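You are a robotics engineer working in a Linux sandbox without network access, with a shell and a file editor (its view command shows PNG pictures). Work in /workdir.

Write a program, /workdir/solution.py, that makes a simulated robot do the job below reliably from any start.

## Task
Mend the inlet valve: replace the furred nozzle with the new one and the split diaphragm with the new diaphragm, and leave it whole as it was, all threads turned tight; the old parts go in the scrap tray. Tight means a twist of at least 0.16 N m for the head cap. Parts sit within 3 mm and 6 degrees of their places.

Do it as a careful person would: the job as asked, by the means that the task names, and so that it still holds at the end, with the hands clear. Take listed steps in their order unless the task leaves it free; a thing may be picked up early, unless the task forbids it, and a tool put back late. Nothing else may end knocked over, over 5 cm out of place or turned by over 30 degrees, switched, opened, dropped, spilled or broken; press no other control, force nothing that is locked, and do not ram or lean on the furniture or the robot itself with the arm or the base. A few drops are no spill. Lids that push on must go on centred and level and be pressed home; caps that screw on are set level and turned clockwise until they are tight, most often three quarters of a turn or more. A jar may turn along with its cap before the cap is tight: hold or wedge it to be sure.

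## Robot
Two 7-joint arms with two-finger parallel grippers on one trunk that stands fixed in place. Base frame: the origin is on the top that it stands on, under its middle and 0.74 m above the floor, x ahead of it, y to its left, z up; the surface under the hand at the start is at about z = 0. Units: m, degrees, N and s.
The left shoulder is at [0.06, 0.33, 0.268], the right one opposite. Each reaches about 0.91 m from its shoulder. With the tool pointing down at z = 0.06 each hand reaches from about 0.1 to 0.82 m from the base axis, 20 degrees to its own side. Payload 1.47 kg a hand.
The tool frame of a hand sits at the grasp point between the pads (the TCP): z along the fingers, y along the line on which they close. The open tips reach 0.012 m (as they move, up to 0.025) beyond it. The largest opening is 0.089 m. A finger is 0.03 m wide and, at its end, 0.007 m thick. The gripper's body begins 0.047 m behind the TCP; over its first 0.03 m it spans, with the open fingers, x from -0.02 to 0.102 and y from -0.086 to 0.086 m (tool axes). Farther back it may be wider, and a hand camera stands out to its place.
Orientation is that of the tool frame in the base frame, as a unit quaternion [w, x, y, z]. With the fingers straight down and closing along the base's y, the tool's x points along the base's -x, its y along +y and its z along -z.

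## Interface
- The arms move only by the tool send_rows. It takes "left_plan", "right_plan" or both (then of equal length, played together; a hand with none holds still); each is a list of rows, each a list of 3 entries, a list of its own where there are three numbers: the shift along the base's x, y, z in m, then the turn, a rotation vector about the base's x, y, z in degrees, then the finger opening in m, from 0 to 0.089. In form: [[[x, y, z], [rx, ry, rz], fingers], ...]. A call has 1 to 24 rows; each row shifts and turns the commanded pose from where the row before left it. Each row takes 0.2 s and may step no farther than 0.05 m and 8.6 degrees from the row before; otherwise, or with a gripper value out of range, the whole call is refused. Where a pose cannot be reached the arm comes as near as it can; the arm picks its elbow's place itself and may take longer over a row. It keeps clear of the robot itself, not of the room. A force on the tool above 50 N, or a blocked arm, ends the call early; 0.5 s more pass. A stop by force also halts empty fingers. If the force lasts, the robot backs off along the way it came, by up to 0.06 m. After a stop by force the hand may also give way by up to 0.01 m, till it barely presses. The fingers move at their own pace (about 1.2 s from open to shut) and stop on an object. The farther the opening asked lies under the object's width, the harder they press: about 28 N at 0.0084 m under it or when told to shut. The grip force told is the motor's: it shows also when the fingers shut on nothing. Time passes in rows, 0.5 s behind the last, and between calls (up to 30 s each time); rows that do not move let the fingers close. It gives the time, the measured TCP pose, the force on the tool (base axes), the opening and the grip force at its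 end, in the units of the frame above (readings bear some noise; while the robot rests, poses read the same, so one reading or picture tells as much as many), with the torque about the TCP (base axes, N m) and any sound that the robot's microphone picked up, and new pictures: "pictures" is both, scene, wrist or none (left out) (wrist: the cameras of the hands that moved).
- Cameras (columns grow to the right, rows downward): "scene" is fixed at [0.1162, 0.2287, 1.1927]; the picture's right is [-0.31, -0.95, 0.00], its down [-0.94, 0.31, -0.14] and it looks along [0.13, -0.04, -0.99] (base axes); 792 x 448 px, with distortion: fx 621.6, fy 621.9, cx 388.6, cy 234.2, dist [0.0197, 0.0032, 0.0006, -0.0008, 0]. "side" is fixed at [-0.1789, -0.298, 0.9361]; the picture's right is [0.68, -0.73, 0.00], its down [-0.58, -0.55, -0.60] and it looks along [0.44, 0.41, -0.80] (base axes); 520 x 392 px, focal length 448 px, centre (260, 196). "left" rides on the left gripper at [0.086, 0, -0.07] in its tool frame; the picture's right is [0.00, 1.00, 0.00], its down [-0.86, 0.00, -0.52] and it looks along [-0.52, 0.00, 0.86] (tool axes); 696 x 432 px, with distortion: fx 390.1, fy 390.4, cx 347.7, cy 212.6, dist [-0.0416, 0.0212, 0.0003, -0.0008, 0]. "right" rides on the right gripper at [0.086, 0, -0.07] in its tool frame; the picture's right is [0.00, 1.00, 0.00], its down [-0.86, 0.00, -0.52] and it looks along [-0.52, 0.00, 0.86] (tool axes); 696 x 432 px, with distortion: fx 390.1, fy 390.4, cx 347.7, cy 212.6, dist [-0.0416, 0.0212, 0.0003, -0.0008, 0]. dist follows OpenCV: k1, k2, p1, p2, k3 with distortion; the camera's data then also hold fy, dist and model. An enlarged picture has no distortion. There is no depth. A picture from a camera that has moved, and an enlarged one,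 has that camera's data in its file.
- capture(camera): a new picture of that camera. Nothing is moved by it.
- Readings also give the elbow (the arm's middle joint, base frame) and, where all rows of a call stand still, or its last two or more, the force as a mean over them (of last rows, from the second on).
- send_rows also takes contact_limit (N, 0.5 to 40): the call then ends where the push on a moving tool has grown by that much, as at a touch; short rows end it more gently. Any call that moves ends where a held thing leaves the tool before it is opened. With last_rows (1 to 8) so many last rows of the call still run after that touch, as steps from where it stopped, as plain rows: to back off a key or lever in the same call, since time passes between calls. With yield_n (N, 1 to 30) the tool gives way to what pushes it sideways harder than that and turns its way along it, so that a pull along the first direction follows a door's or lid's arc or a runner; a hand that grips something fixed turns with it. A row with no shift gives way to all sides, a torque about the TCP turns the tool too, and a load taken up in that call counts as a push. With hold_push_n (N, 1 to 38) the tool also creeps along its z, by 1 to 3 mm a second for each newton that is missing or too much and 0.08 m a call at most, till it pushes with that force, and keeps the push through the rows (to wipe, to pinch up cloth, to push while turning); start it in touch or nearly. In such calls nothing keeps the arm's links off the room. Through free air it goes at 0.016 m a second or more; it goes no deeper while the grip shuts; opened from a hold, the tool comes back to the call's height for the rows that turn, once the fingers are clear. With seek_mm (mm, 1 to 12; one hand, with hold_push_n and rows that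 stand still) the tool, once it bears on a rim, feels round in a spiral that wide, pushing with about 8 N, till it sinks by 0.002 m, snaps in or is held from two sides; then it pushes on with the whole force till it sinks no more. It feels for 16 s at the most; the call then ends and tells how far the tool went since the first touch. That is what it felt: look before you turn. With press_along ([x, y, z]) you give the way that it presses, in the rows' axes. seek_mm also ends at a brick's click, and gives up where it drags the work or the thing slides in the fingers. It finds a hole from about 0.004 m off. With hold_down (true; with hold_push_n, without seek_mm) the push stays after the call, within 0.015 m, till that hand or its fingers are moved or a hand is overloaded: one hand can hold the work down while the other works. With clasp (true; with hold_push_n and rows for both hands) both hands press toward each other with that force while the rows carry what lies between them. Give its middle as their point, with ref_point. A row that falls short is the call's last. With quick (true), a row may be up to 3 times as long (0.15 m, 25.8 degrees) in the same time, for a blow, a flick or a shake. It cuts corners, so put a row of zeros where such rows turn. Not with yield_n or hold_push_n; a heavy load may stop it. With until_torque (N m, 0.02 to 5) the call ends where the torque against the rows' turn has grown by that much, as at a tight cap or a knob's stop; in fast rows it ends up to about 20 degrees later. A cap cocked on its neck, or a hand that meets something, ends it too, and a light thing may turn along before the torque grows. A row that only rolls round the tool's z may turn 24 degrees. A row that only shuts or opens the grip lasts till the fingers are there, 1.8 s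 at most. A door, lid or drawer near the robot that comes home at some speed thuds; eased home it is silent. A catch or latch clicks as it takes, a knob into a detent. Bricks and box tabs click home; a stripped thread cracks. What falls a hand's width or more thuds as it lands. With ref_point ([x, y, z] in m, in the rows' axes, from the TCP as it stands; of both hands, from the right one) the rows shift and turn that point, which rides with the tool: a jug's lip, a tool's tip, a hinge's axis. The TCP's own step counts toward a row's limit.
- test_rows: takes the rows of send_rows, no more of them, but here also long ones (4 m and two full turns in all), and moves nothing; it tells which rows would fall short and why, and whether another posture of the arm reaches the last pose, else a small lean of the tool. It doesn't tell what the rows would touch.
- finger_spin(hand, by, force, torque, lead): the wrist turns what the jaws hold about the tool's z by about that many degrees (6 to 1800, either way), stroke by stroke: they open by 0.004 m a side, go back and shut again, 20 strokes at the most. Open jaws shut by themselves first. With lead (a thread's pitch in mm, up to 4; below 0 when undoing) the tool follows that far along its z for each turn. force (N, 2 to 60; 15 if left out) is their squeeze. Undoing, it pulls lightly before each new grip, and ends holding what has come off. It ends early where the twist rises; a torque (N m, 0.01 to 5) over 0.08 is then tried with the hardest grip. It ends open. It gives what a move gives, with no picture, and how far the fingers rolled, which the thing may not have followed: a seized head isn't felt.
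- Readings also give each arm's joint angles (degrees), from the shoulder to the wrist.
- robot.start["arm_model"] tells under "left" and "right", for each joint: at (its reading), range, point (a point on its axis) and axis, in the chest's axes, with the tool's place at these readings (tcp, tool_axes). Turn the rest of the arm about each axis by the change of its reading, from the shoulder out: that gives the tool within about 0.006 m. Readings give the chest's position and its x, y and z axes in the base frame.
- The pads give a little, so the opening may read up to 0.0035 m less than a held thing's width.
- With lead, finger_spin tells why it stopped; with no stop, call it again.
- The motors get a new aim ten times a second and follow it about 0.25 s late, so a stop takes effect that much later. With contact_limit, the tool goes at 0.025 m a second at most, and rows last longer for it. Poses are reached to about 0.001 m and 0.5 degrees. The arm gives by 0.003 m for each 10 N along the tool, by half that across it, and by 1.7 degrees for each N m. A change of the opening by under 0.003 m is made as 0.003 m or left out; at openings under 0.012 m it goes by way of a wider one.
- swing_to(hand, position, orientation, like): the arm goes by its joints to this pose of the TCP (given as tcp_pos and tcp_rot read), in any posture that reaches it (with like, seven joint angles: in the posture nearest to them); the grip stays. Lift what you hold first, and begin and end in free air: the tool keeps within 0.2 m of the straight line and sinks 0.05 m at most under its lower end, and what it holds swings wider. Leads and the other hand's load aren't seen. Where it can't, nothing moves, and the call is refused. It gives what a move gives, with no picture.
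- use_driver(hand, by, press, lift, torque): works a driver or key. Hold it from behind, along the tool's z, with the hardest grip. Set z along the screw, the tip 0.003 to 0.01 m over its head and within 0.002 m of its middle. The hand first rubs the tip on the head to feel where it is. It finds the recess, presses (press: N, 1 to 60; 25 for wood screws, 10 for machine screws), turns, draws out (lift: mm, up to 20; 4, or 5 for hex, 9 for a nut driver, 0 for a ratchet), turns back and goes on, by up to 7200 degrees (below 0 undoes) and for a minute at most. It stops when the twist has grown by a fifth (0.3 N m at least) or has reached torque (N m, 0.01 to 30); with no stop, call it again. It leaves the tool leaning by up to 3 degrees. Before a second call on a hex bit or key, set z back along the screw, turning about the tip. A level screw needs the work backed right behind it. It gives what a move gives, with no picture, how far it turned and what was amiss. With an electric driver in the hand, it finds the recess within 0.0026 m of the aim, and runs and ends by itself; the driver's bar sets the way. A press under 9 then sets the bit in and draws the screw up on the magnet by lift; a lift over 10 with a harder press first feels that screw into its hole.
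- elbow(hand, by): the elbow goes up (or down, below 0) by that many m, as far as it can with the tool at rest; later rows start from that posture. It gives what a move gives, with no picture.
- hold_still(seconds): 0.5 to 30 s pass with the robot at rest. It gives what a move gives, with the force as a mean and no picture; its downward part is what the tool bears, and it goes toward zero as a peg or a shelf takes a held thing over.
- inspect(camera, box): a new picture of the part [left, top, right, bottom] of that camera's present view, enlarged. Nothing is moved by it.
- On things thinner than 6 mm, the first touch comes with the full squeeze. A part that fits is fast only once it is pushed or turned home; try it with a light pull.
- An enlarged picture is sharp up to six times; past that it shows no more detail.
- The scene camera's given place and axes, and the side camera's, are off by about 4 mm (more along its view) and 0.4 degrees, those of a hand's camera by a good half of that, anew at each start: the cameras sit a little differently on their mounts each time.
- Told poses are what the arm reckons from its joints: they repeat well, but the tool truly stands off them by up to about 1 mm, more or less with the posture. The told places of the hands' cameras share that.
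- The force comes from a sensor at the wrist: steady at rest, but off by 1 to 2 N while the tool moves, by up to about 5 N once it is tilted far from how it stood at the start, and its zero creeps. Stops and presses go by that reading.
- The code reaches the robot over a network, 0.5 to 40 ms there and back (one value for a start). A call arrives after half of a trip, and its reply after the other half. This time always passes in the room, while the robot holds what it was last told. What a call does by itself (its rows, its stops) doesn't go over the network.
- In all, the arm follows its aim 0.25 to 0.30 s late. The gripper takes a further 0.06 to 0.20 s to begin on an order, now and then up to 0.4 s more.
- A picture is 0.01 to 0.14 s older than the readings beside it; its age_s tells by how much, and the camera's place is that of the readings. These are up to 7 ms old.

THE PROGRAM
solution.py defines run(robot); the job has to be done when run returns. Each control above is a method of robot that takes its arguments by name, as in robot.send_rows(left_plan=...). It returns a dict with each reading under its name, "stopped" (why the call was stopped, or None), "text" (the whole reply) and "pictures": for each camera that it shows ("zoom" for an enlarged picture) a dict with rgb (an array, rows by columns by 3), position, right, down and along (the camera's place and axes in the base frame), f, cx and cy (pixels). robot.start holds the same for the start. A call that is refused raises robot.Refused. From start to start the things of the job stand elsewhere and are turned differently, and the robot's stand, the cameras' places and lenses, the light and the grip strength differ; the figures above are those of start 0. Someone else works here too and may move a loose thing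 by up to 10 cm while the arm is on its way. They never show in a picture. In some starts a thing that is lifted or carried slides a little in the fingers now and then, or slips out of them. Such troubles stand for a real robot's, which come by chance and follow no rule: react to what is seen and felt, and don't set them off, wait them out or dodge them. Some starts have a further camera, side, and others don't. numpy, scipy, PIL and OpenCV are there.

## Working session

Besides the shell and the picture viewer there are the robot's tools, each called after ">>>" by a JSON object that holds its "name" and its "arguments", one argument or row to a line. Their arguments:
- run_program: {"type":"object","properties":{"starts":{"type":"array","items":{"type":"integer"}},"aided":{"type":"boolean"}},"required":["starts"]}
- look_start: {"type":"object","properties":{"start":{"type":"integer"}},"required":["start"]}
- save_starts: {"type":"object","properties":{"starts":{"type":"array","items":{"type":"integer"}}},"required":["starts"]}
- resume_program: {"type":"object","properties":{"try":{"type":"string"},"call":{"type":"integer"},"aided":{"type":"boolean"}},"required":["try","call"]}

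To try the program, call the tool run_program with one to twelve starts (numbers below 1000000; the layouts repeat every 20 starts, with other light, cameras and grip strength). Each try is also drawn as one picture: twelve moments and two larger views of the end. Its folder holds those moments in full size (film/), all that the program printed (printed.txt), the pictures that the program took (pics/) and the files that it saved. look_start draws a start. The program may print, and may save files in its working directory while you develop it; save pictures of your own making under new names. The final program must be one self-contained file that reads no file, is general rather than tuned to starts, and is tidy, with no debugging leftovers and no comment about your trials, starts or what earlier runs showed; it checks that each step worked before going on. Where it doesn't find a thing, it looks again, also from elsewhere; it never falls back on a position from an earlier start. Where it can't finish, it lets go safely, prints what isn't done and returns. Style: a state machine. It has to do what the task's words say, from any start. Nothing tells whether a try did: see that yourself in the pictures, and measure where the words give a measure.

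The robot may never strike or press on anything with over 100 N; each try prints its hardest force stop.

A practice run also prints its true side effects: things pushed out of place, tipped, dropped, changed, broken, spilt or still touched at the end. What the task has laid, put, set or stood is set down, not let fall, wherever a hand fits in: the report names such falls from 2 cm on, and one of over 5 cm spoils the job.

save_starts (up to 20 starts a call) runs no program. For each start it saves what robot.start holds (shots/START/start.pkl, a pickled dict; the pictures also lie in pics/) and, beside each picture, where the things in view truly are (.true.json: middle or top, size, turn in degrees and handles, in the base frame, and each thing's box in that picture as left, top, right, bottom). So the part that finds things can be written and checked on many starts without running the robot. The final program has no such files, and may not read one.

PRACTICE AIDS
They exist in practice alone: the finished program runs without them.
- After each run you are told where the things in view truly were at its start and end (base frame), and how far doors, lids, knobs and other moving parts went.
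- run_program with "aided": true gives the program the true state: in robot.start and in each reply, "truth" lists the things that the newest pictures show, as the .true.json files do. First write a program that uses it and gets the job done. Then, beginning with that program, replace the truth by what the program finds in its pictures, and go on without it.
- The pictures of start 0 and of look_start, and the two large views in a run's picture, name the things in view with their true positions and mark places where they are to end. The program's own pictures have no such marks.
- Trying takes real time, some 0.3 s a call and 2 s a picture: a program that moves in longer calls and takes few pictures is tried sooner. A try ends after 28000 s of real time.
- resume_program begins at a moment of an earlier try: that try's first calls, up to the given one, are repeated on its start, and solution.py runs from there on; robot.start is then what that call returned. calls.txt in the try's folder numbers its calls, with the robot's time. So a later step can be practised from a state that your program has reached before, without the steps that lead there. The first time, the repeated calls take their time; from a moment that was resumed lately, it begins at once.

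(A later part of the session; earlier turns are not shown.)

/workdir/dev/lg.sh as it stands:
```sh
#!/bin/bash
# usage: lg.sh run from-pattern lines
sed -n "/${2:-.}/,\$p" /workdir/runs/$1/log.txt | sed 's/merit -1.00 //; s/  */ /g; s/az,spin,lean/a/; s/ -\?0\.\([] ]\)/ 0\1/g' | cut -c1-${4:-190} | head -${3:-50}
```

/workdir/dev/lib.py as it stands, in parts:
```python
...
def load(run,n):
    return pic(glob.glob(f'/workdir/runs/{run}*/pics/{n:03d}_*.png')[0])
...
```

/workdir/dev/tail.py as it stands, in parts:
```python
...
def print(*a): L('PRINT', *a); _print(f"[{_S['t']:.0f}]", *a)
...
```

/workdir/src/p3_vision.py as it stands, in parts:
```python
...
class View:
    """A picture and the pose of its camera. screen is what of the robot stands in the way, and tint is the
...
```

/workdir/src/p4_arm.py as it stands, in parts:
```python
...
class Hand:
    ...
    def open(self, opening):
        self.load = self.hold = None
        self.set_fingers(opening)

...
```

>>> {"name": "run_program", "arguments": {
  "starts": [60,61,62,63,64,65,66,67,68,69,70,71],
  "aided": true
}}

```text
start 60: the program ran to its end; ended at 1107 s after 658 calls; force stops 0; side effects: iv diaphragm old was dropped, not set down; picture: runs/020_start60/film.png
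truly, at the start (base frame, m): new nozzle middle [0.488, 0.216, 0.014], turned -126.0 degrees; new diaphragm middle [0.261, 0.242, 0.007], turned 151.0 degrees; float arm middle [0.33, 0.077, 0.147], turned -90.0 degrees; pivot pin middle [0.327, 0.115, 0.177], turned -90.0 degrees; head cap middle [0.33, 0.175, 0.141], turned -90.0 degrees; scrap tray top [0.253, -0.181, 0.004], turned -88.0 degrees; leaflet middle [0.52, 0.473, 0.133], turned -89.0 degrees; spares block middle [0.267, 0.378, 0.009], turned -100.0 degrees
truly, at the end (base frame, m): new nozzle middle [0.488, 0.216, 0.014], turned -126.0 degrees; seat ring middle [0.33, 0.175, 0.133], turned -90.0 degrees; new diaphragm middle [0.261, 0.242, 0.007], turned 151.0 degrees; float arm middle [0.476, -0.09, 0.037], turned -90.0 degrees; pivot pin middle [0.45, 0.119, 0.007], turned 25.0 degrees; head cap middle [0.368, 0.405, 0.029], turned -35.0 degrees; furred nozzle middle [0.33, 0.175, 0.127], turned -90.0 degrees; split diaphragm middle [0.59, 0.154, 0.009], turned -152.0 degrees; scrap tray top [0.253, -0.181, 0.004], turned -88.0 degrees; leaflet middle [0.52, 0.473, 0.133], turned -89.0 degrees
[126] Could not put the pivot pin aside: the pivot pin slipped out of the fingers.
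[347] Could not put the head cap aside: the head cap slipped out of the fingers.
[393] Could not put the split diaphragm in the scrap tray: the split diaphragm slipped out of the fingers.
[478] Could not find the split diaphragm: the split diaphragm is nowhere to be seen.
[578] Could not find the split diaphragm: the split diaphragm is nowhere to be seen.
[660] Could not find the split diaphragm: the split diaphragm is nowhere to be seen.
[725] Could not find the split diaphragm: the split diaphragm is nowhere to be seen.
[813] Could not find the split diaphragm: the split diaphragm is nowhere to be seen.
[900] Could not find the split diaphragm: the split diaphragm is nowhere to be seen.
[1000] Could not find the split diaphragm: the split diaphragm is nowhere to be seen.
[1099] Could not find the split diaphragm: the split diaphragm is nowhere to be seen.
[1106] Not done: put the furred nozzle in the scrap tray; put the split diaphragm in the scrap tray; fit the new nozzle; fit the new diaphragm; fit the head cap; fit the float arm; fit the pivot pin; tighten the head cap.

start 61: the program ran to its end; ended at 949 s after 596 calls; force stops 1, the hardest at 50 N; side effects: none; picture: runs/020_start61/film.png
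truly, at the start (base frame, m): new nozzle middle [0.383, 0.048, 0.014], turned 74.0 degrees; new diaphragm middle [0.263, 0.045, 0.007], turned -54.0 degrees; float arm middle [0.28, -0.123, 0.147], turned -90.0 degrees; pivot pin middle [0.277, -0.085, 0.177], turned -90.0 degrees; head cap middle [0.28, -0.025, 0.141], turned -90.0 degrees; scrap tray top [0.197, -0.349, 0.004], turned -108.0 degrees; leaflet middle [0.531, 0.16, 0.133], turned -90.0 degrees; spares block middle [0.317, 0.182, 0.009], turned -116.0 degrees; scrap tray middle [0.197, -0.349, 0.015], turned -108.0 degrees
truly, at the end (base frame, m): new nozzle middle [0.28, -0.025, 0.127], turned 89.0 degrees; seat ring middle [0.281, -0.025, 0.133], turned 123.0 degrees; new diaphragm middle [0.247, 0.198, 0.009], turned -61.0 degrees; float arm middle [0.475, -0.259, 0.037], turned -135.0 degrees; pivot pin middle [0.432, -0.152, 0.007], turned -60.0 degrees; head cap middle [0.285, -0.44, 0.026], turned -80.0 degrees; furred nozzle middle [0.189, -0.385, 0.018], turned -150.0 degrees; split diaphragm middle [0.217, -0.318, 0.011], turned -154.0 degrees; scrap tray top [0.191, -0.348, 0.004], turned -112.0 degrees
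[300] Could not put the head cap aside: the head cap slipped out of the fingers.
[365] Could not put the seat ring aside: the seat ring slipped out of the fingers.
[391] Could not find the seat ring: the left hand met something on its way.
[475] Could not fit the seat ring: no grip suits the seat ring as it is.
[576] Could not fit the new diaphragm: the new diaphragm slipped out of the fingers.
[680] Could not fit the new diaphragm: no grip suits the new diaphragm as it is.
[701] Could not put the new diaphragm aside: the fingers did not close on the new diaphragm.
[731] Could not put the new diaphragm aside: the fingers did not close on the new diaphragm.
[767] Could not put the new diaphragm aside: the fingers did not close on the new diaphragm.
[799] Could not put the new diaphragm aside: the fingers did not close on the new diaphragm.
[831] Could not put the new diaphragm aside: the fingers did not close on the new diaphragm.
[863] Could not put the new diaphragm aside: the fingers did not close on the new diaphragm.
[898] Could not put the new diaphragm aside: the fingers did not close on the new diaphragm.
[929] Could not put the new diaphragm aside: the fingers did not close on the new diaphragm.
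[949] Not done: fit the new diaphragm; fit the head cap; fit the float arm; fit the pivot pin; tighten the head cap.

start 62: the program ran to its end; ended at 423 s after 249 calls; force stops 0; side effects: iv diaphragm old was dropped, not set down; picture: runs/020_start62/film.png
truly, at the start (base frame, m): new nozzle middle [0.34, 0.242, 0.014], turned 163.0 degrees; new diaphragm middle [0.337, 0.122, 0.011], turned 99.0 degrees; float arm middle [0.28, 0.027, 0.147], turned -90.0 degrees; pivot pin middle [0.277, 0.065, 0.177], turned -90.0 degrees; head cap middle [0.28, 0.125, 0.141], turned -90.0 degrees; scrap tray top [0.247, -0.257, 0.004], turned -81.0 degrees; leaflet middle [0.576, 0.427, 0.133], turned -84.0 degrees
truly, at the end (base frame, m): new nozzle middle [0.34, 0.242, 0.014], turned 163.0 degrees; seat ring middle [0.28, 0.125, 0.133], turned -90.0 degrees; new diaphragm middle [0.337, 0.122, 0.011], turned 99.0 degrees; float arm middle [0.436, -0.095, 0.037], turned -140.0 degrees; pivot pin middle [0.435, 0.055, 0.007], turned -60.0 degrees; head cap middle [0.369, 0.371, 0.029], turned -29.0 degrees; furred nozzle middle [0.28, 0.125, 0.127], turned -90.0 degrees; split diaphragm middle [0.31, 0.029, 0.015], turned -139.0 degrees; scrap tray top [0.247, -0.257, 0.004], turned -81.0 degrees
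[153] Could not put the float arm aside: the float arm slipped out of the fingers.
[367] Could not put the split diaphragm in the scrap tray: the split diaphragm slipped out of the fingers.
[402] Could not put the split diaphragm in the scrap tray: no clear path for the right hand.
[402] Could not put the split diaphragm aside: no clear path for the right hand.
[402] Could not put the split diaphragm aside: no clear path for the right hand.
[402] Could not put the split diaphragm aside: no clear path for the right hand.
[402] Could not put the split diaphragm aside: no clear path for the right hand.
[402] Could not put the split diaphragm aside: no clear path for the right hand.
[402] Could not put the split diaphragm aside: no clear path for the right hand.
[402] Could not put the split diaphragm aside: no clear path for the right hand.
[402] Could not put the split diaphragm aside: no clear path for the right hand.
[423] Not done: put the furred nozzle in the scrap tray; put the split diaphragm in the scrap tray; fit the new nozzle; fit the new diaphragm; fit the head cap; fit the float arm; fit the pivot pin; tighten the head cap.

start 63: the program ran to its end; ended at 852 s after 509 calls; force stops 0; side effects: none; picture: runs/020_start63/film.png
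truly, at the start (base frame, m): new nozzle middle [0.432, -0.035, 0.014], turned -51.0 degrees; new diaphragm middle [0.254, -0.015, 0.007], turned -65.0 degrees; float arm middle [0.33, -0.023, 0.147], turned -90.0 degrees; pivot pin middle [0.327, 0.015, 0.177], turned -90.0 degrees; head cap middle [0.33, 0.075, 0.141], turned -90.0 degrees; scrap tray top [0.397, -0.235, 0.004], turned -55.0 degrees; leaflet middle [0.593, 0.243, 0.133], turned -96.0 degrees; spares block middle [0.217, 0.12, 0.009], turned -99.0 degrees; scrap tray middle [0.397, -0.235, 0.015], turned -55.0 degrees
truly, at the end (base frame, m): new nozzle middle [0.33, 0.076, 0.127], turned -37.0 degrees; seat ring middle [0.33, 0.076, 0.133], turned -91.0 degrees; new diaphragm middle [0.228, -0.028, 0.009], turned -76.0 degrees; float arm middle [0.433, -0.426, 0.037], turned -150.0 degrees; pivot pin middle [0.599, -0.293, 0.007], turned 24.0 degrees; head cap middle [0.552, -0.102, 0.029], turned -112.0 degrees; furred nozzle middle [0.428, -0.257, 0.018], turned -132.0 degrees; split diaphragm middle [0.386, -0.197, 0.011], turned -120.0 degrees; scrap tray top [0.397, -0.234, 0.004], turned -55.0 degrees
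[118] Could not put the pivot pin aside: the pivot pin slipped out of the fingers.
[316] Could not put the head cap aside: the head cap slipped out of the fingers.
[499] Could not fit the new diaphragm: the new diaphragm slipped out of the fingers.
[510] Could not fit the new diaphragm: no grip suits the new diaphragm as it is.
[545] Could not put the new diaphragm aside: the fingers did not close on the new diaphragm.
[584] Could not put the new diaphragm aside: the fingers did not close on the new diaphragm.
[624] Could not put the new diaphragm aside: the fingers did not close on the new diaphragm.
[671] Could not put the new diaphragm aside: the fingers did not close on the new diaphragm.
[709] Could not put the new diaphragm aside: the fingers did not close on the new diaphragm.
[746] Could not put the new diaphragm aside: the fingers did not close on the new diaphragm.
[786] Could not put the new diaphragm aside: the fingers did not close on the new diaphragm.
[824] Could not put the new diaphragm aside: the fingers did not close on the new diaphragm.
[852] Not done: fit the new diaphragm; fit the head cap; fit the float arm; fit the pivot pin; tighten the head cap.

start 64: the program ran to its end; ended at 1081 s after 686 calls; force stops 0; side effects: none; picture: runs/020_start64/film.png
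truly, at the start (base frame, m): new nozzle middle [0.454, -0.153, 0.014], turned -139.0 degrees; new diaphragm middle [0.386, 0.153, 0.007], turned 53.0 degrees; float arm middle [0.33, -0.173, 0.147], turned -90.0 degrees; pivot pin middle [0.327, -0.135, 0.177], turned -90.0 degrees; head cap middle [0.33, -0.075, 0.141], turned -90.0 degrees; scrap tray top [0.246, -0.447, 0.004], turned -55.0 degrees; leaflet middle [0.61, 0.152, 0.133], turned -93.0 degrees
truly, at the end (base frame, m): new diaphragm middle [0.331, -0.075, 0.148], turned 15.0 degrees; float arm middle [0.331, -0.173, 0.147], turned -90.0 degrees; pivot pin middle [0.327, -0.134, 0.177], turned -89.0 degrees; head cap middle [0.33, -0.075, 0.142], turned -81.0 degrees; furred nozzle middle [0.238, -0.454, 0.018], turned -165.0 degrees; split diaphragm middle [0.276, -0.467, 0.011], turned -165.0 degrees; scrap tray top [0.246, -0.447, 0.004], turned -55.0 degrees
[451] Could not fit the seat ring: the seat ring slipped out of the fingers.
[463] Could not fit the seat ring: no grip suits the seat ring as it is.
[561] Could not fit the new diaphragm: the new diaphragm slipped out of the fingers.
[613] Could not fit the new diaphragm: the new diaphragm does not sit right.
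[965] Could not fit the float arm: the float arm slipped out of the fingers.
[1081] The valve is mended.

start 65: the program ran to its end; ended at 869 s after 529 calls; force stops 0; side effects: none; picture: runs/020_start65/film.png
truly, at the start (base frame, m): new nozzle middle [0.251, 0.089, 0.014], turned 165.0 degrees; new diaphragm middle [0.416, 0.256, 0.007], turned 127.0 degrees; float arm middle [0.33, 0.077, 0.147], turned -90.0 degrees; pivot pin middle [0.327, 0.115, 0.177], turned -90.0 degrees; head cap middle [0.33, 0.175, 0.141], turned -90.0 degrees; scrap tray top [0.242, -0.195, 0.004], turned -125.0 degrees
truly, at the end (base frame, m): new nozzle middle [0.33, 0.175, 0.127], turned -167.0 degrees; new diaphragm middle [0.33, 0.175, 0.148], turned 118.0 degrees; float arm middle [0.33, 0.077, 0.147], turned -90.0 degrees; pivot pin middle [0.327, 0.115, 0.177], turned -89.0 degrees; head cap middle [0.33, 0.175, 0.142], turned -98.0 degrees; furred nozzle middle [0.232, -0.23, 0.018], turned 1.0 degrees; split diaphragm middle [0.274, -0.17, 0.011], turned 0.0 degrees; scrap tray top [0.242, -0.195, 0.004], turned -125.0 degrees
[392] Could not put the seat ring aside: the seat ring slipped out of the fingers.
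[869] The valve is mended.

start 66: the program ran to its end; ended at 1264 s after 822 calls; force stops 0; side effects: none; picture: runs/020_start66/film.png
truly, at the start (base frame, m): new nozzle middle [0.193, 0.054, 0.014], turned 110.0 degrees; new diaphragm middle [0.267, 0.128, 0.007], turned 75.0 degrees; float arm middle [0.33, 0.077, 0.147], turned -90.0 degrees; pivot pin middle [0.327, 0.115, 0.177], turned -90.0 degrees; head cap middle [0.33, 0.175, 0.141], turned -90.0 degrees; scrap tray top [0.45, -0.175, 0.004], turned -98.0 degrees; spares block middle [0.194, 0.339, 0.009], turned -69.0 degrees; scrap tray middle [0.45, -0.175, 0.015], turned -98.0 degrees
truly, at the end (base frame, m): new nozzle middle [0.33, 0.175, 0.127], turned 129.0 degrees; new diaphragm middle [0.33, 0.175, 0.148], turned 174.0 degrees; float arm middle [0.276, 0.634, 0.027], turned -128.0 degrees; pivot pin middle [0.476, 0.14, 0.007], turned -150.0 degrees; head cap middle [0.33, 0.175, 0.142], turned 6.0 degrees; furred nozzle middle [0.434, -0.209, 0.018], turned -105.0 degrees; split diaphragm middle [0.444, -0.137, 0.011], turned -105.0 degrees; scrap tray top [0.45, -0.175, 0.004], turned -98.0 degrees; leaflet middle [0.521, 0.479, 0.133], turned -74.0 degrees
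[391] Could not put the seat ring aside: the seat ring slipped out of the fingers.
[777] Could not fit the float arm: the float arm slipped out of the fingers.
[791] Could not fit the float arm: no grip suits the float arm as it is.
[836] Could not fit the float arm: no grip suits the float arm as it is.
[847] Could not put the float arm aside: the float arm is not where it was.
[950] Could not fit the float arm: no grip suits the float arm as it is.
[1045] Could not fit the float arm: no grip suits the float arm as it is.
[1140] Could not fit the float arm: no grip suits the float arm as it is.
[1179] Could not fit the float arm: no grip suits the float arm as it is.
[1219] Could not fit the float arm: no grip suits the float arm as it is.
[1264] Not done: fit the float arm; fit the pivot pin.

start 67: the program ran to its end; ended at 731 s after 464 calls; force stops 0; side effects: iv nozzle old was dropped, not set down; picture: runs/020_start67/film.png
truly, at the start (base frame, m): new nozzle middle [0.51, 0.004, 0.014], turned 95.0 degrees; new diaphragm middle [0.212, 0.272, 0.015], turned -88.0 degrees; float arm middle [0.33, -0.023, 0.147], turned -90.0 degrees; pivot pin middle [0.327, 0.015, 0.177], turned -90.0 degrees; head cap middle [0.33, 0.075, 0.141], turned -90.0 degrees; scrap tray top [0.233, -0.29, 0.004], turned -81.0 degrees
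truly, at the end (base frame, m): new nozzle middle [0.33, 0.074, 0.127], turned 125.0 degrees; seat ring middle [0.331, 0.075, 0.133], turned -92.0 degrees; new diaphragm middle [0.209, 0.269, 0.016], turned -91.0 degrees; float arm middle [0.439, 0.286, 0.027], turned -55.0 degrees; pivot pin middle [0.376, 0.67, 0.007], turned -94.0 degrees; head cap middle [0.328, 0.477, 0.029], turned 74.0 degrees; split diaphragm middle [0.24, -0.253, 0.011], turned -32.0 degrees; scrap tray top [0.234, -0.29, 0.004], turned -81.0 degrees
[150] Could not put the float arm aside: the float arm slipped out of the fingers.
[398] Could not put the seat ring aside: the seat ring slipped out of the fingers.
[439] Could not put the furred nozzle in the scrap tray: the furred nozzle slipped out of the fingers.
[534] Could not fit the new diaphragm: no grip suits the new diaphragm as it is.
[560] Could not put the new diaphragm aside: the new diaphragm is not where it was.
[585] Could not put the new diaphragm aside: the new diaphragm is not where it was.
[606] Could not put the new diaphragm aside: the new diaphragm is not where it was.
[626] Could not put the new diaphragm aside: the new diaphragm is not where it was.
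[646] Could not put the new diaphragm aside: the new diaphragm is not where it was.
[667] Could not put the new diaphragm aside: the new diaphragm is not where it was.
[688] Could not put the new diaphragm aside: the new diaphragm is not where it was.
[699] Could not put the new diaphragm aside: no grip suits the new diaphragm as it is.
[731] Not done: fit the new diaphragm; fit the head cap; fit the float arm; fit the pivot pin; tighten the head cap.

start 68: the program ran to its end; ended at 1418 s after 911 calls; force stops 0; side effects: none; picture: runs/020_start68/film.png
truly, at the start (base frame, m): new nozzle middle [0.165, 0.222, 0.014], turned 88.0 degrees; new diaphragm middle [0.081, 0.193, 0.007], turned -164.0 degrees; float arm middle [0.18, -0.123, 0.147], turned -90.0 degrees; pivot pin middle [0.177, -0.085, 0.177], turned -90.0 degrees; head cap middle [0.18, -0.025, 0.141], turned -90.0 degrees; scrap tray top [0.201, -0.351, 0.004], turned -82.0 degrees; leaflet middle [0.422, 0.221, 0.133], turned -70.0 degrees; scrap tray middle [0.201, -0.351, 0.015], turned -82.0 degrees
truly, at the end (base frame, m): new nozzle middle [0.181, -0.025, 0.127], turned 148.0 degrees; new diaphragm middle [0.18, -0.026, 0.148], turned 157.0 degrees; float arm middle [0.181, -0.12, 0.149], turned -89.0 degrees; pivot pin middle [0.057, -0.031, 0.006], turned -94.0 degrees; head cap middle [0.18, -0.025, 0.142], turned -51.0 degrees; furred nozzle middle [0.206, -0.315, 0.012], turned 91.0 degrees; split diaphragm middle [0.218, -0.385, 0.011], turned -156.0 degrees; scrap tray top [0.201, -0.351, 0.004], turned -82.0 degrees
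[135] Could not put the pivot pin aside: the pivot pin slipped out of the fingers.
[443] Could not put the split diaphragm in the scrap tray: the split diaphragm slipped out of the fingers.
[502] Could not put the seat ring aside: the seat ring slipped out of the fingers.
[532] Could not put the furred nozzle in the scrap tray: the furred nozzle slipped out of the fingers.
[543] Could not put the furred nozzle in the scrap tray: no grip suits the furred nozzle as it is.
[697] Could not fit the new diaphragm: no grip suits the new diaphragm as it is.
[998] Could not fit the float arm: the float arm slipped out of the fingers.
[1023] Could not fit the float arm: the float arm is not where it was.
[1043] Could not fit the float arm: the float arm is not where it was.
[1111] Could not fit the float arm: the float arm is not where it was.
[1131] Could not fit the float arm: the float arm is not where it was.
[1219] Could not fit the pivot pin: no grip suits the pivot pin as it is.
[1219] Could not put the pivot pin aside: no grip suits the pivot pin as it is.
[1246] Could not put the pivot pin aside: no grip suits the pivot pin as it is.
[1278] Could not put the pivot pin aside: no grip suits the pivot pin as it is.
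[1304] Could not put the pivot pin aside: no grip suits the pivot pin as it is.
[1330] Could not put the pivot pin aside: no grip suits the pivot pin as it is.
[1356] Could not put the pivot pin aside: no grip suits the pivot pin as it is.
[1383] Could not put the pivot pin aside: no grip suits the pivot pin as it is.
[1418] Not done: fit the pivot pin.

start 69: the program ran to its end; ended at 1304 s after 871 calls; force stops 0; side effects: none; picture: runs/020_start69/film.png
truly, at the start (base frame, m): new nozzle middle [0.105, -0.006, 0.014], turned 78.0 degrees; new diaphragm middle [0.143, -0.162, 0.007], turned 126.0 degrees; float arm middle [0.23, -0.123, 0.147], turned -90.0 degrees; pivot pin middle [0.227, -0.085, 0.177], turned -90.0 degrees; head cap middle [0.23, -0.025, 0.141], turned -90.0 degrees; scrap tray top [0.316, -0.355, 0.004], turned -100.0 degrees; scrap tray middle [0.316, -0.355, 0.015], turned -100.0 degrees
truly, at the end (base frame, m): new nozzle middle [0.231, -0.025, 0.127], turned 78.0 degrees; new diaphragm middle [0.231, -0.025, 0.148], turned 91.0 degrees; float arm middle [0.244, -0.505, 0.027], turned 176.0 degrees; pivot pin middle [0.324, 0.118, 0.007], turned 15.0 degrees; head cap middle [0.23, -0.025, 0.142], turned -78.0 degrees; furred nozzle middle [0.336, -0.322, 0.018], turned -150.0 degrees; split diaphragm middle [0.299, -0.388, 0.011], turned -110.0 degrees; scrap tray top [0.316, -0.355, 0.004], turned -100.0 degrees
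[157] Could not put the float arm aside: the float arm slipped out of the fingers.
[351] Could not put the split diaphragm in the scrap tray: the split diaphragm slipped out of the fingers.
[528] Could not fit the new diaphragm: the new diaphragm slipped out of the fingers.
[569] Could not fit the new diaphragm: the new diaphragm does not sit right.
[682] Could not fit the new diaphragm: the new diaphragm does not sit right.
[708] Could not put the new diaphragm aside: the right hand fell short of its goal.
[962] Could not fit the float arm: no grip suits the float arm as it is.
[1006] Could not fit the float arm: no grip suits the float arm as it is.
[1049] Could not fit the float arm: no grip suits the float arm as it is.
[1091] Could not fit the float arm: no grip suits the float arm as it is.
[1131] Could not fit the float arm: no grip suits the float arm as it is.
[1174] Could not fit the float arm: no grip suits the float arm as it is.
[1214] Could not fit the float arm: no grip suits the float arm as it is.
[1255] Could not fit the float arm: no grip suits the float arm as it is.
[1304] Not done: fit the float arm; fit the pivot pin.

start 70: the program ran to its end; ended at 801 s after 450 calls; force stops 0; side effects: iv nozzle old was dropped, not set down; picture: runs/020_start70/film.png
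truly, at the start (base frame, m): new nozzle middle [0.192, 0.202, 0.014], turned 0.0 degrees; new diaphragm middle [0.404, 0.104, 0.007], turned 118.0 degrees; float arm middle [0.33, 0.077, 0.147], turned -90.0 degrees; pivot pin middle [0.327, 0.115, 0.177], turned -90.0 degrees; head cap middle [0.33, 0.175, 0.141], turned -90.0 degrees; scrap tray top [0.181, -0.096, 0.004], turned -67.0 degrees; spares block middle [0.227, 0.317, 0.009], turned -79.0 degrees
truly, at the end (base frame, m): new nozzle middle [0.33, 0.174, 0.127], turned -16.0 degrees; seat ring middle [0.33, 0.175, 0.133], turned 107.0 degrees; new diaphragm middle [0.404, 0.104, 0.007], turned 118.0 degrees; float arm middle [0.413, 0.071, 0.037], turned -54.0 degrees; pivot pin middle [0.368, 0.325, 0.007], turned -135.0 degrees; head cap middle [0.328, 0.455, 0.029], turned -14.0 degrees; furred nozzle middle [0.176, -0.136, 0.012], turned 19.0 degrees; split diaphragm middle [0.177, -0.059, 0.011], turned -135.0 degrees; scrap tray top [0.181, -0.097, 0.004], turned -67.0 degrees
[159] Could not put the float arm aside: the float arm slipped out of the fingers.
[440] Could not put the furred nozzle in the scrap tray: the furred nozzle slipped out of the fingers.
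[528] Could not fit the seat ring: the seat ring slipped out of the fingers.
[579] Could not fit the new diaphragm: no grip suits the new diaphragm as it is.
[579] Could not put the new diaphragm aside: no grip suits the new diaphragm as it is.
[606] Could not put the new diaphragm aside: no grip suits the new diaphragm as it is.
[632] Could not put the new diaphragm aside: no grip suits the new diaphragm as it is.
[660] Could not put the new diaphragm aside: no grip suits the new diaphragm as it is.
[690] Could not put the new diaphragm aside: no grip suits the new diaphragm as it is.
[714] Could not put the new diaphragm aside: no grip suits the new diaphragm as it is.
[738] Could not put the new diaphragm aside: no grip suits the new diaphragm as it is.
[763] Could not put the new diaphragm aside: no grip suits the new diaphragm as it is.
[801] Not done: fit the new diaphragm; fit the head cap; fit the float arm; fit the pivot pin; tighten the head cap.

start 71: the program ran to its end; ended at 760 s after 492 calls; force stops 9, the hardest at 66 N; side effects: none; picture: runs/020_start71/film.png
truly, at the start (base frame, m): new nozzle middle [0.346, -0.074, 0.008], turned 90.0 degrees; new diaphragm middle [0.174, -0.086, 0.007], turned 53.0 degrees; float arm middle [0.28, -0.073, 0.147], turned -90.0 degrees; pivot pin middle [0.277, -0.035, 0.177], turned -90.0 degrees; head cap middle [0.28, 0.025, 0.141], turned -90.0 degrees; scrap tray top [0.231, -0.282, 0.004], turned -89.0 degrees; spares block middle [0.294, 0.161, 0.009], turned -89.0 degrees; scrap tray middle [0.231, -0.282, 0.015], turned -89.0 degrees; leaflet middle [0.549, 0.239, 0.133], turned -89.0 degrees
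truly, at the end (base frame, m): new nozzle middle [0.28, 0.026, 0.127], turned 90.0 degrees; seat ring middle [0.28, 0.026, 0.133], turned -90.0 degrees; new diaphragm middle [0.281, 0.026, 0.148], turned 52.0 degrees; float arm middle [0.539, -0.133, 0.037], turned 165.0 degrees; pivot pin middle [0.355, -0.268, 0.007], turned -15.0 degrees; head cap middle [0.265, -0.162, 0.031], turned 70.0 degrees; split diaphragm middle [0.243, -0.246, 0.011], turned -137.0 degrees; leaflet middle [0.549, 0.239, 0.133], turned -89.0 degrees
[118] Could not put the pivot pin aside: the pivot pin slipped out of the fingers.
[404] Could not fit the new nozzle: no grip suits the new nozzle as it is.
[440] Could not put the new nozzle aside: the new nozzle slipped out of the fingers.
[484] Could not fit the new nozzle: no grip suits the new nozzle as it is.
[617] Could not fit the head cap: the head cap slipped out of the fingers.
[631] Could not find the head cap: the right hand met something on its way.
[650] Could not find the head cap: the right hand met something on its way.
[668] Could not find the head cap: the right hand met something on its way.
[686] Could not find the head cap: the right hand met something on its way.
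[705] Could not find the head cap: the right hand met something on its way.
[724] Could not find the head cap: the right hand met something on its way.
[741] Could not find the head cap: the right hand met something on its way.
[760] Could not find the head cap: the right hand met something on its way.
[760] Not done: fit the head cap; fit the float arm; fit the pivot pin; tighten the head cap.
```

```bash
cd /workdir; dev/lg.sh 020_start60 "DROP split" 36 200; echo; dev/lg.sh 020_start62 "DROP split" 22 200
```

```text
 389.5 c227 56s DROP split diaphragm at [329.6 87.4 210.8] row 5/20
 390.5 c228 56s SOUND heard thud
 393.2 c230 56s last fit #57 sup 0.92 share 0.99 moved [ 0.3 -0.1 0 0. 0 0. ]
 393.2 c230 56s PRINT Could not put the split diaphragm in the scrap tray: the split diaphragm slipped out of the fingers.
 393.2 c230 56s == FIND split diaphragm
 415.3 c248 57s calibrate left #58 sup 0.87 share 0.88 moved [ 0.1 0 -0. 0 -0. 0 ] [ 5.6 -16.1]
 435.2 c262 58s calibrate right #59 sup 0.90 share 0.94 moved [-0. 0 -0. 0 0. 0] [ 6.6 -17.9]
 435.2 c262 58s examine split diaphragm [ 540.8 -657.6 6.5]
 445.8 c267 58s examined split diaphragm False #60.. err [-265.9 -121.6 201.7] tilt 0/134 yaw 12.5|116/-152.0
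 445.8 c267 58s examine split diaphragm [589.6 157.7 6.5]
 459.7 c274 59s examined split diaphragm False #60.. err [-265.9 -121.6 201.7] tilt 0/134 yaw 12.5|116/-152.0
 459.7 c274 59s examine split diaphragm [ 4.2 -600.1 6.5]
 478.5 c284 59s examined split diaphragm False #60.. err [-265.9 -121.6 201.7] tilt 0/134 yaw 12.5|116/-152.0
 478.5 c284 59s last fit #59 sup 0.90 share 0.94 moved [-0. 0 -0. 0 0. 0]
 478.5 c284 59s PRINT Could not find the split diaphragm: the split diaphragm is nowhere to be seen.
 478.5 c284 59s == FIND split diaphragm
 508.5 c303 60s calibrate left #60 sup 0.87 share 0.88 moved [-0. 0 0. 0 -0. 0] [ 5.5 -16.1]
 529.0 c317 61s calibrate right #61 sup 0.89 share 0.94 moved [-0. 0 0. 0 0. 0] [ 6.6 -17.9]
 529.0 c317 61s examine split diaphragm [ 551.8 -657.4 6.5]
 545.0 c326 63s examined split diaphragm False #62.. 9:0.10 9:0.10 11:0.10 15:0.09 11:0.10 134:0.09 136:0.12 172:0.20 err [-265.9 -121.6 201.7] tilt 0/134 yaw 12.5|116/-152.0
 545.0 c326 63s examine split diaphragm [ -15.7 -230.7 6.5]
 561.7 c332 63s examined split diaphragm False #70.. err [-265.9 -121.6 201.7] tilt 0/134 yaw 12.5|116/-152.0
 561.7 c332 63s examine split diaphragm [589.8 157.1 6.5]
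 578.3 c339 64s examined split diaphragm False #70.. err [-265.9 -121.6 201.7] tilt 0/134 yaw 12.5|116/-152.0
 578.3 c339 64s last fit #69 sup 0.29 share 1.00 merit 0.20 moved [-5.4 -0.9 -3.3 7.8 -0.8 0 ]
 578.3 c339 64s PRINT Could not find the split diaphragm: the split diaphragm is nowhere to be seen.
 578.3 c339 64s == FIND split diaphragm
 600.3 c355 65s calibrate left #70 sup 0.88 share 0.88 moved [ 0 -0. 0 0. 0 0.] [ 5.6 -16.1]
 619.9 c369 65s calibrate right #71 sup 0.90 share 0.94 moved [-0. 0 -0. 0 0. 0] [ 6.6 -18. ]
 619.9 c369 65s examine split diaphragm [ 55.1 -533.4 6.5]
 630.6 c374 66s examined split diaphragm False #72.. err [-265.9 -121.6 201.7] tilt 0/134 yaw 12.5|116/-152.0
 630.6 c374 66s examine split diaphragm [ 288.8 -600.5 6.5]
 644.4 c386 69s examined split diaphragm False #72.. 10:0.13 20:0.12 19:0.12 20:0.12 19:0.12 136:0.14 143:0.15 164:0.14 err [-265.9 -121.6 201.7] tilt 0/134 yaw 12.5|116/-152.0
 644.4 c386 69s examine split diaphragm [589.3 159.8 6.5]
 660.0 c392 69s examined split diaphragm False #80.. err [-265.9 -121.6 201.7] tilt 0/134 yaw 12.5|116/-152.0
 660.0 c392 69s last fit #79 sup 0.24 share 1.00 merit 0.14 moved [ -1.7 5.8 2.5 4.7 -15.3 0 ]

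 363.1 c219 52s DROP split diaphragm at [303.6 41.9 210.4] row 6/26
 364.0 c220 52s SOUND heard thud
 366.7 c222 52s last fit #52 sup 0.94 share 0.85 moved [ 0.7 -0.1 0 0. 0 0. ]
 366.7 c222 52s PRINT Could not put the split diaphragm in the scrap tray: the split diaphragm slipped out of the fingers.
 366.7 c222 52s == FIND split diaphragm
 373.1 c226 53s examine split diaphragm [308.3 30.2 6.5]
 383.5 c235 56s examined split diaphragm True #53.. 1:0.94 179:0.97 1:0.94 1:0.94 1:0.94 169:0.83 178:0.97 err [-0.8 -0.3 -2.5] tilt 0/0 yaw -0.0|-180/-139.0
 383.5 c235 56s == SCRAP split diaphragm
 383.5 c235 57s choose split diaphragm right p=[310.5 28.7 40.3] a=[ 55. -55. 25. 17.] hold [12.7 0 24.7] pitch 30 w12 cost 3.2
 395.6 c240 57s sight_loose split diaphragm #60 sup 0.93 share 1.00 merit 0.89 moved [-2.3 -0.5 0 0. 0 -0. ] err [-3.1 -0.8 -2.5] tilt 0/0 yaw -0.0|-180/-139.0
 401.0 c243 57s closed split diaphragm w=10.5 F=[-0.2 -1. 2.6]
 402.1 c244 57s place right p=[ 244.2 -294.3 38.3] a=[11. 4. -2. 30.] tilt 0
 402.1 c244 58s last fit #60 sup 0.93 share 1.00 merit 0.89 moved [-2.3 -0.5 0 0. 0 -0. ]
 402.1 c244 58s PRINT Could not put the split diaphragm in the scrap tray: no clear path for the right hand.
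 402.1 c244 58s == PUT_ASIDE split diaphragm
 402.1 c244 58s place right p=[ 538.3 -155.3 34.3] a=[ 20. -95. 30. -3.] tilt 0
 402.1 c244 59s last fit #60 sup 0.93 share 1.00 merit 0.89 moved [-2.3 -0.5 0 0. 0 -0. ]
 402.1 c244 59s PRINT Could not put the split diaphragm aside: no clear path for the right hand.
 402.1 c244 59s == PUT_ASIDE split diaphragm
 402.1 c244 59s place right p=[ 538.3 -155.3 34.3] a=[ 20. -95. 30. -3.] tilt 0
 402.1 c244 59s last fit #60 sup 0.93 share 1.00 merit 0.89 moved [-2.3 -0.5 0 0. 0 -0. ]
 402.1 c244 59s PRINT Could not put the split diaphragm aside: no clear path for the right hand.
```

```bash
cd /workdir; sed -n 262,276p runs/020_start60/calls.txt | cut -c1-150; ls runs/020_start60/pics | sed -n 45,75p | tr '\n' ' '; cat dev/m2.py
```

```text
262 435.2 s capture
263 436.4 s test_rows
264 441.8 s send_rows
265 444.8 s send_rows
266 445.8 s hold_still
267 445.8 s inspect
268 449.5 s send_rows
269 450.5 s hold_still
270 450.6 s test_rows
271 456.8 s send_rows
272 458.6 s send_rows
273 459.7 s hold_still
274 459.7 s inspect
275 466.1 s send_rows
276 468.0 s send_rows
226_zoom.json 226_zoom.png 240_left.json 240_left.png 244_zoom.json 244_zoom.png 248_zoom.json 248_zoom.png 255_zoom.json 255_zoom.png 269_right.json 269_right.png 275_left.json 275_left.png 280_left.json 280_left.png 284_left.json 284_left.png 290_right.json 290_right.png 294_right.json 294_right.png 299_right.json 299_right.png 304_zoom.json 304_zoom.png 312_zoom.json 312_zoom.png 318_zoom.json 318_zoom.png 322_zoom.json import sys, cv2, numpy as np, glob
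# usage: m2.py cols scale glob1 glob2 ...
cols=int(sys.argv[1]); sc=float(sys.argv[2]); ims=[]
for g in sys.argv[3:]:
    for f in sorted(glob.glob(g)):
        im=cv2.resize(cv2.imread(f),(int(696*sc),int(432*sc)),interpolation=cv2.INTER_AREA)
        cv2.putText(im,f.replace('runs/','').replace('/pics','').replace('.png','')[-30:],(3,12),0,0.4,(0,255,255),1); ims.append(im)
while len(ims)%cols: ims.append(ims[0]*0)
cv2.imwrite('/tmp/a.png',np.vstack([np.hstack(ims[i:i+cols]) for i in range(0,len(ims),cols)]))
```

```bash
cd /workdir; python3 dev/m2.py 4 0.5 'runs/020_start60/pics/22[6]_*.png' 'runs/020_start60/pics/2[4-9]*_*.png' 'runs/020_start60/pics/3[0-2]*_*.png'
```

```text
(no output)
```

View /tmp/a.png

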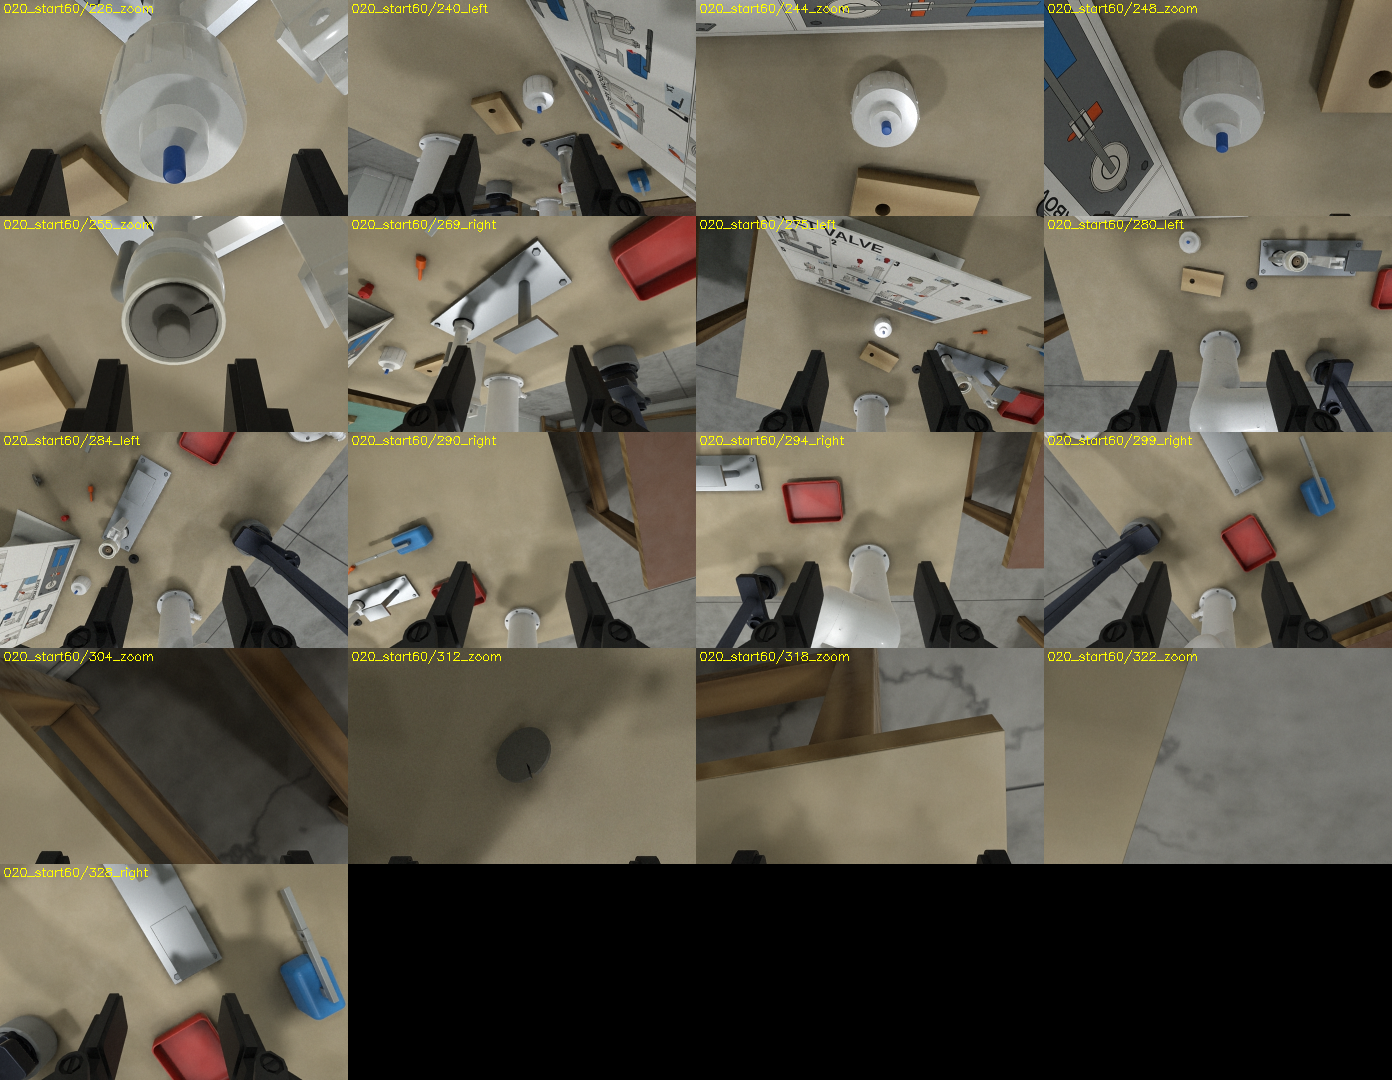

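```bash
cd /workdir; cat > /tmp/t.py <<'EOF'
exec(open('/workdir/dev/lib.py').read())
v=View(load('020_start60',312))
t=v.tones-(0.056,-0.161,0)
print(t[200:220,340:360].reshape(-1,3).mean(0),t[200:220,340:360].reshape(-1,3).std(0))
print(t[100:120,240:260].reshape(-1,3).mean(0), t[350:370,540:560].reshape(-1,3).mean(0))
v=View(load('020_start60',255)); t=v.tones-(0.066,-0.179,0)
print(t[180:200,290:310].reshape(-1,3).mean(0), t[200:220,60:80].reshape(-1,3).mean(0))
EOF
python3 /tmp/t.py; dev/lg.sh 020_start61 "DROP seat" 16 200; echo; dev/lg.sh 020_start61 "DROP new dia" 46 200
```

```text
[-0.05  0.02  3.95] [0.01 0.02 0.03]
[ 0.01 -0.05  4.43] [ 0.01 -0.01  4.87]
[-0.05  0.09  4.57] [ 0.   -0.    4.96]
 361.3 c238 52s DROP seat ring at [ 532.9 -217.6 186.3] row 14/23
 362.8 c239 52s SOUND heard thud
 365.4 c241 52s last fit #55 sup 0.85 share 0.96 moved [ 0.1 -0.2 0 0. 0 0. ]
 365.4 c241 52s PRINT Could not put the seat ring aside: the seat ring slipped out of the fingers.
 365.4 c241 52s == FIND seat ring
 370.8 c245 52s examine seat ring [ 50.5 543. 11. ]
 380.0 c250 52s examined seat ring False #56.. err [ 49.7 -124.3 174.9] tilt 0/180 yaw -52.8|-89/-170.0
 380.0 c250 52s examine seat ring [729.8 80.1 11. ]
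 390.7 c253 53s STOP stopped in row 22 (left hand): the force on the tool passed its limit at 50 N (the readings are from after the stop); the commanded pose is now the measured one
 390.7 c253 53s last fit #55 sup 0.85 share 0.96 moved [ 0.1 -0.2 0 0. 0 0. ]
 390.7 c253 53s PRINT Could not find the seat ring: the left hand met something on its way.
 390.7 c253 53s == FIND seat ring
 401.5 c258 53s examine seat ring [ 508.3 -141. 11. ]
 411.6 c266 57s examined seat ring True #56.. 1:0.64 179:0.93 179:0.93 179:0.93 179:0.93 77:0.28 92:0.28 err [0.4 0.1 0 ] tilt 180/180 yaw 0.0|126/-170.0
 411.6 c266 57s == SCRAP furred nozzle
 411.6 c266 59s choose furred nozzle right p=[280.6 -24.2 156.8] a=[54. 6. -3. 30.] hold [14. 0 26.9] pitch 30 w16 cost 2.7

 572.9 c354 88s DROP new diaphragm at [272.4 18.1 190.1] row 9/13
 576.5 c357 88s last fit #80 sup 0.94 share 1.00 merit 0.94 moved [ 0.7 -0.1 0 0. 0 0. ]
 576.5 c357 88s PRINT Could not fit the new diaphragm: the new diaphragm slipped out of the fingers.
 576.5 c357 88s == FIND new diaphragm
 578.7 c361 89s seated new diaphragm False #81 sup 0.60 merit 0.01 host 0.85/0.73 off [0.7 0.9] [ 2.1 -0.6] err [ 47.2 -221.7 138.5] tilt 0/134 yaw -0.0|0/-24.0
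 578.7 c361 89s examine new diaphragm [277.6 0.3 189.7]
 587.1 c371 93s examined new diaphragm False #83.. 154:0.02 170:0.03 122:0.01 170:0.03 172:0.03 138:0.02 12:0.00 173:0.03 148:0.01 err [ 43.6 -196.7 180.7] tilt 0/134 yaw 150.9|-82/-24.0
 595.9 c375 94s examine new diaphragm [305.9 -10.3 6.5]
 605.4 c383 96s examined new diaphragm False #92.. 22:0.21 24:0.17 19:0.22 21:0.23 9:0.12 3:0.20 180:0.00 142:0.17 134:0.29 err [ 43.6 -196.7 180.7] tilt 0/134 yaw 150.9|-82/-24.0
 605.4 c383 96s examine new diaphragm [ 309.7 -101.2 6.5]
 617.6 c391 98s examined new diaphragm False #101.. 0:0.00 15:0.00 15:0.00 15:0.00 15:0.00 180:0.00 135:0.00 135:0.00 err [ 43.6 -196.7 180.7] tilt 0/134 yaw 150.9|-82/-24.0
 640.7 c407 99s calibrate left #109 sup 0.91 share 0.89 moved [-0. 0 0. 0 0. 0] [ 5. -16.]
 660.0 c421 100s calibrate right #110 sup 0.90 share 0.85 moved [ 0.3 0 -0.3 0 -0. 0 ] [ 5.5 -17.9]
 660.0 c421 101s examine new diaphragm [226.7 199.1 6.5]
 680.5 c432 104s examined new diaphragm True #111.. 135:0.57 135:0.56 135:0.57 135:0.54 135:0.58 14:0.19 161:0.22 err [-0.5 0.1 -0.2] tilt 135/134 yaw -122.1|58/-24.0
 680.5 c432 104s == FIT new diaphragm
 680.5 c432 105s choose new diaphragm None
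 680.5 c432 105s last fit #117 sup 0.34 share 1.00 merit 0.22 moved [ -2.2 2.9 3.8 -17.9 -6.2 0 ]
 680.5 c432 105s PRINT Could not fit the new diaphragm: no grip suits the new diaphragm as it is.
 680.5 c432 105s == PUT_ASIDE new diaphragm
 680.5 c432 106s choose new diaphragm None
 680.5 c432 108s choose new diaphragm left p=[242.3 200.1 32.2] a=[-35. -91. -60. 14.] hold [-16.8 0 18.6] pitch 75 w32 cost 5.0
 694.9 c437 108s sight_loose new diaphragm #118 sup 0.91 share 1.00 merit 0.91 moved [ 1.2 0.1 0 0. 0 -0.2] err [ 0.7 0.2 -0.2] tilt 135/134 yaw -122.3|58/-24.0
 701.0 c441 108s last fit #118 sup 0.91 share 1.00 merit 0.91 moved [ 1.2 0.1 0 0. 0 -0.2]
 701.0 c441 108s PRINT Could not put the new diaphragm aside: the fingers did not close on the new diaphragm.
 701.0 c441 108s == FIND new diaphragm
 706.8 c445 109s examine new diaphragm [230.1 194.9 6.5]
 714.0 c453 111s examined new diaphragm True #119.. 135:0.67 135:0.67 135:0.66 135:0.61 135:0.66 4:0.13 163:0.23 err [-0.1 -0.8 -0.2] tilt 135/134 yaw -122.3|58/-24.0
 714.0 c453 111s == PUT_ASIDE new diaphragm
 714.0 c453 112s choose new diaphragm None
 714.0 c453 113s choose new diaphragm left p=[242.7 199.2 32.2] a=[-36. -91. -60. 14.] hold [-16.8 0 18.6] pitch 75 w32 cost 5.0
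 724.9 c458 113s sight_loose new diaphragm #126 sup 0.92 share 1.00 merit 0.92 moved [0.4 0.4 0 0. 0 0.1] err [ 0.4 -0.3 -0.2] tilt 135/134 yaw -122.1|58/-24.0
 730.7 c462 113s last fit #126 sup 0.92 share 1.00 merit 0.92 moved [0.4 0.4 0 0. 0 0.1]
 730.7 c462 113s PRINT Could not put the new diaphragm aside: the fingers did not close on the new diaphragm.
 730.7 c462 113s == FIND new diaphragm
 737.4 c466 113s examine new diaphragm [247.1 195.8 6.5]
 744.5 c474 117s examined new diaphragm True #127.. 134:0.94 134:0.95 134:0.95 41:0.56 46:0.64 2:0.29 145:0.63 err [ 0.2 -0.4 -0.2] tilt 135/134 yaw -44.0|136/-60.0
 744.5 c474 117s == PUT_ASIDE new diaphragm
 744.5 c474 117s choose new diaphragm None
 744.5 c474 118s choose new diaphragm None
 744.5 c474 119s choose new diaphragm left p=[252.2 190.8 30.2] a=[-36. -8. 2. 15.] hold [-2.5 0 22.8] pitch 150 w32 cost 1.4
 744.5 c474 122s stage new diaphragm None
 744.5 c474 125s stage new diaphragm left p=[350.7 406.8 32. ] a=[15. 90. 60. 0] hold [-16.8 0 17.1] pitch 75 w32 cost 5.1
 744.5 c474 126s choose new diaphragm left p=[252.2 190.8 30.2] a=[-36. -8. 2. 15.] hold [-2.5 0 22.8] pitch 150 w32 cost 0.5
 761.3 c478 126s sight_loose new diaphragm #134 sup 0.98 share 1.00 merit 0.98 moved [-0.7 0.7 0 0. 0 0.2] err [-0.5 0.2 -0.2] tilt 135/134 yaw -43.8|136/-60.0
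 767.2 c482 126s last fit #134 sup 0.98 share 1.00 merit 0.98 moved [-0.7 0.7 0 0. 0 0.2]
```

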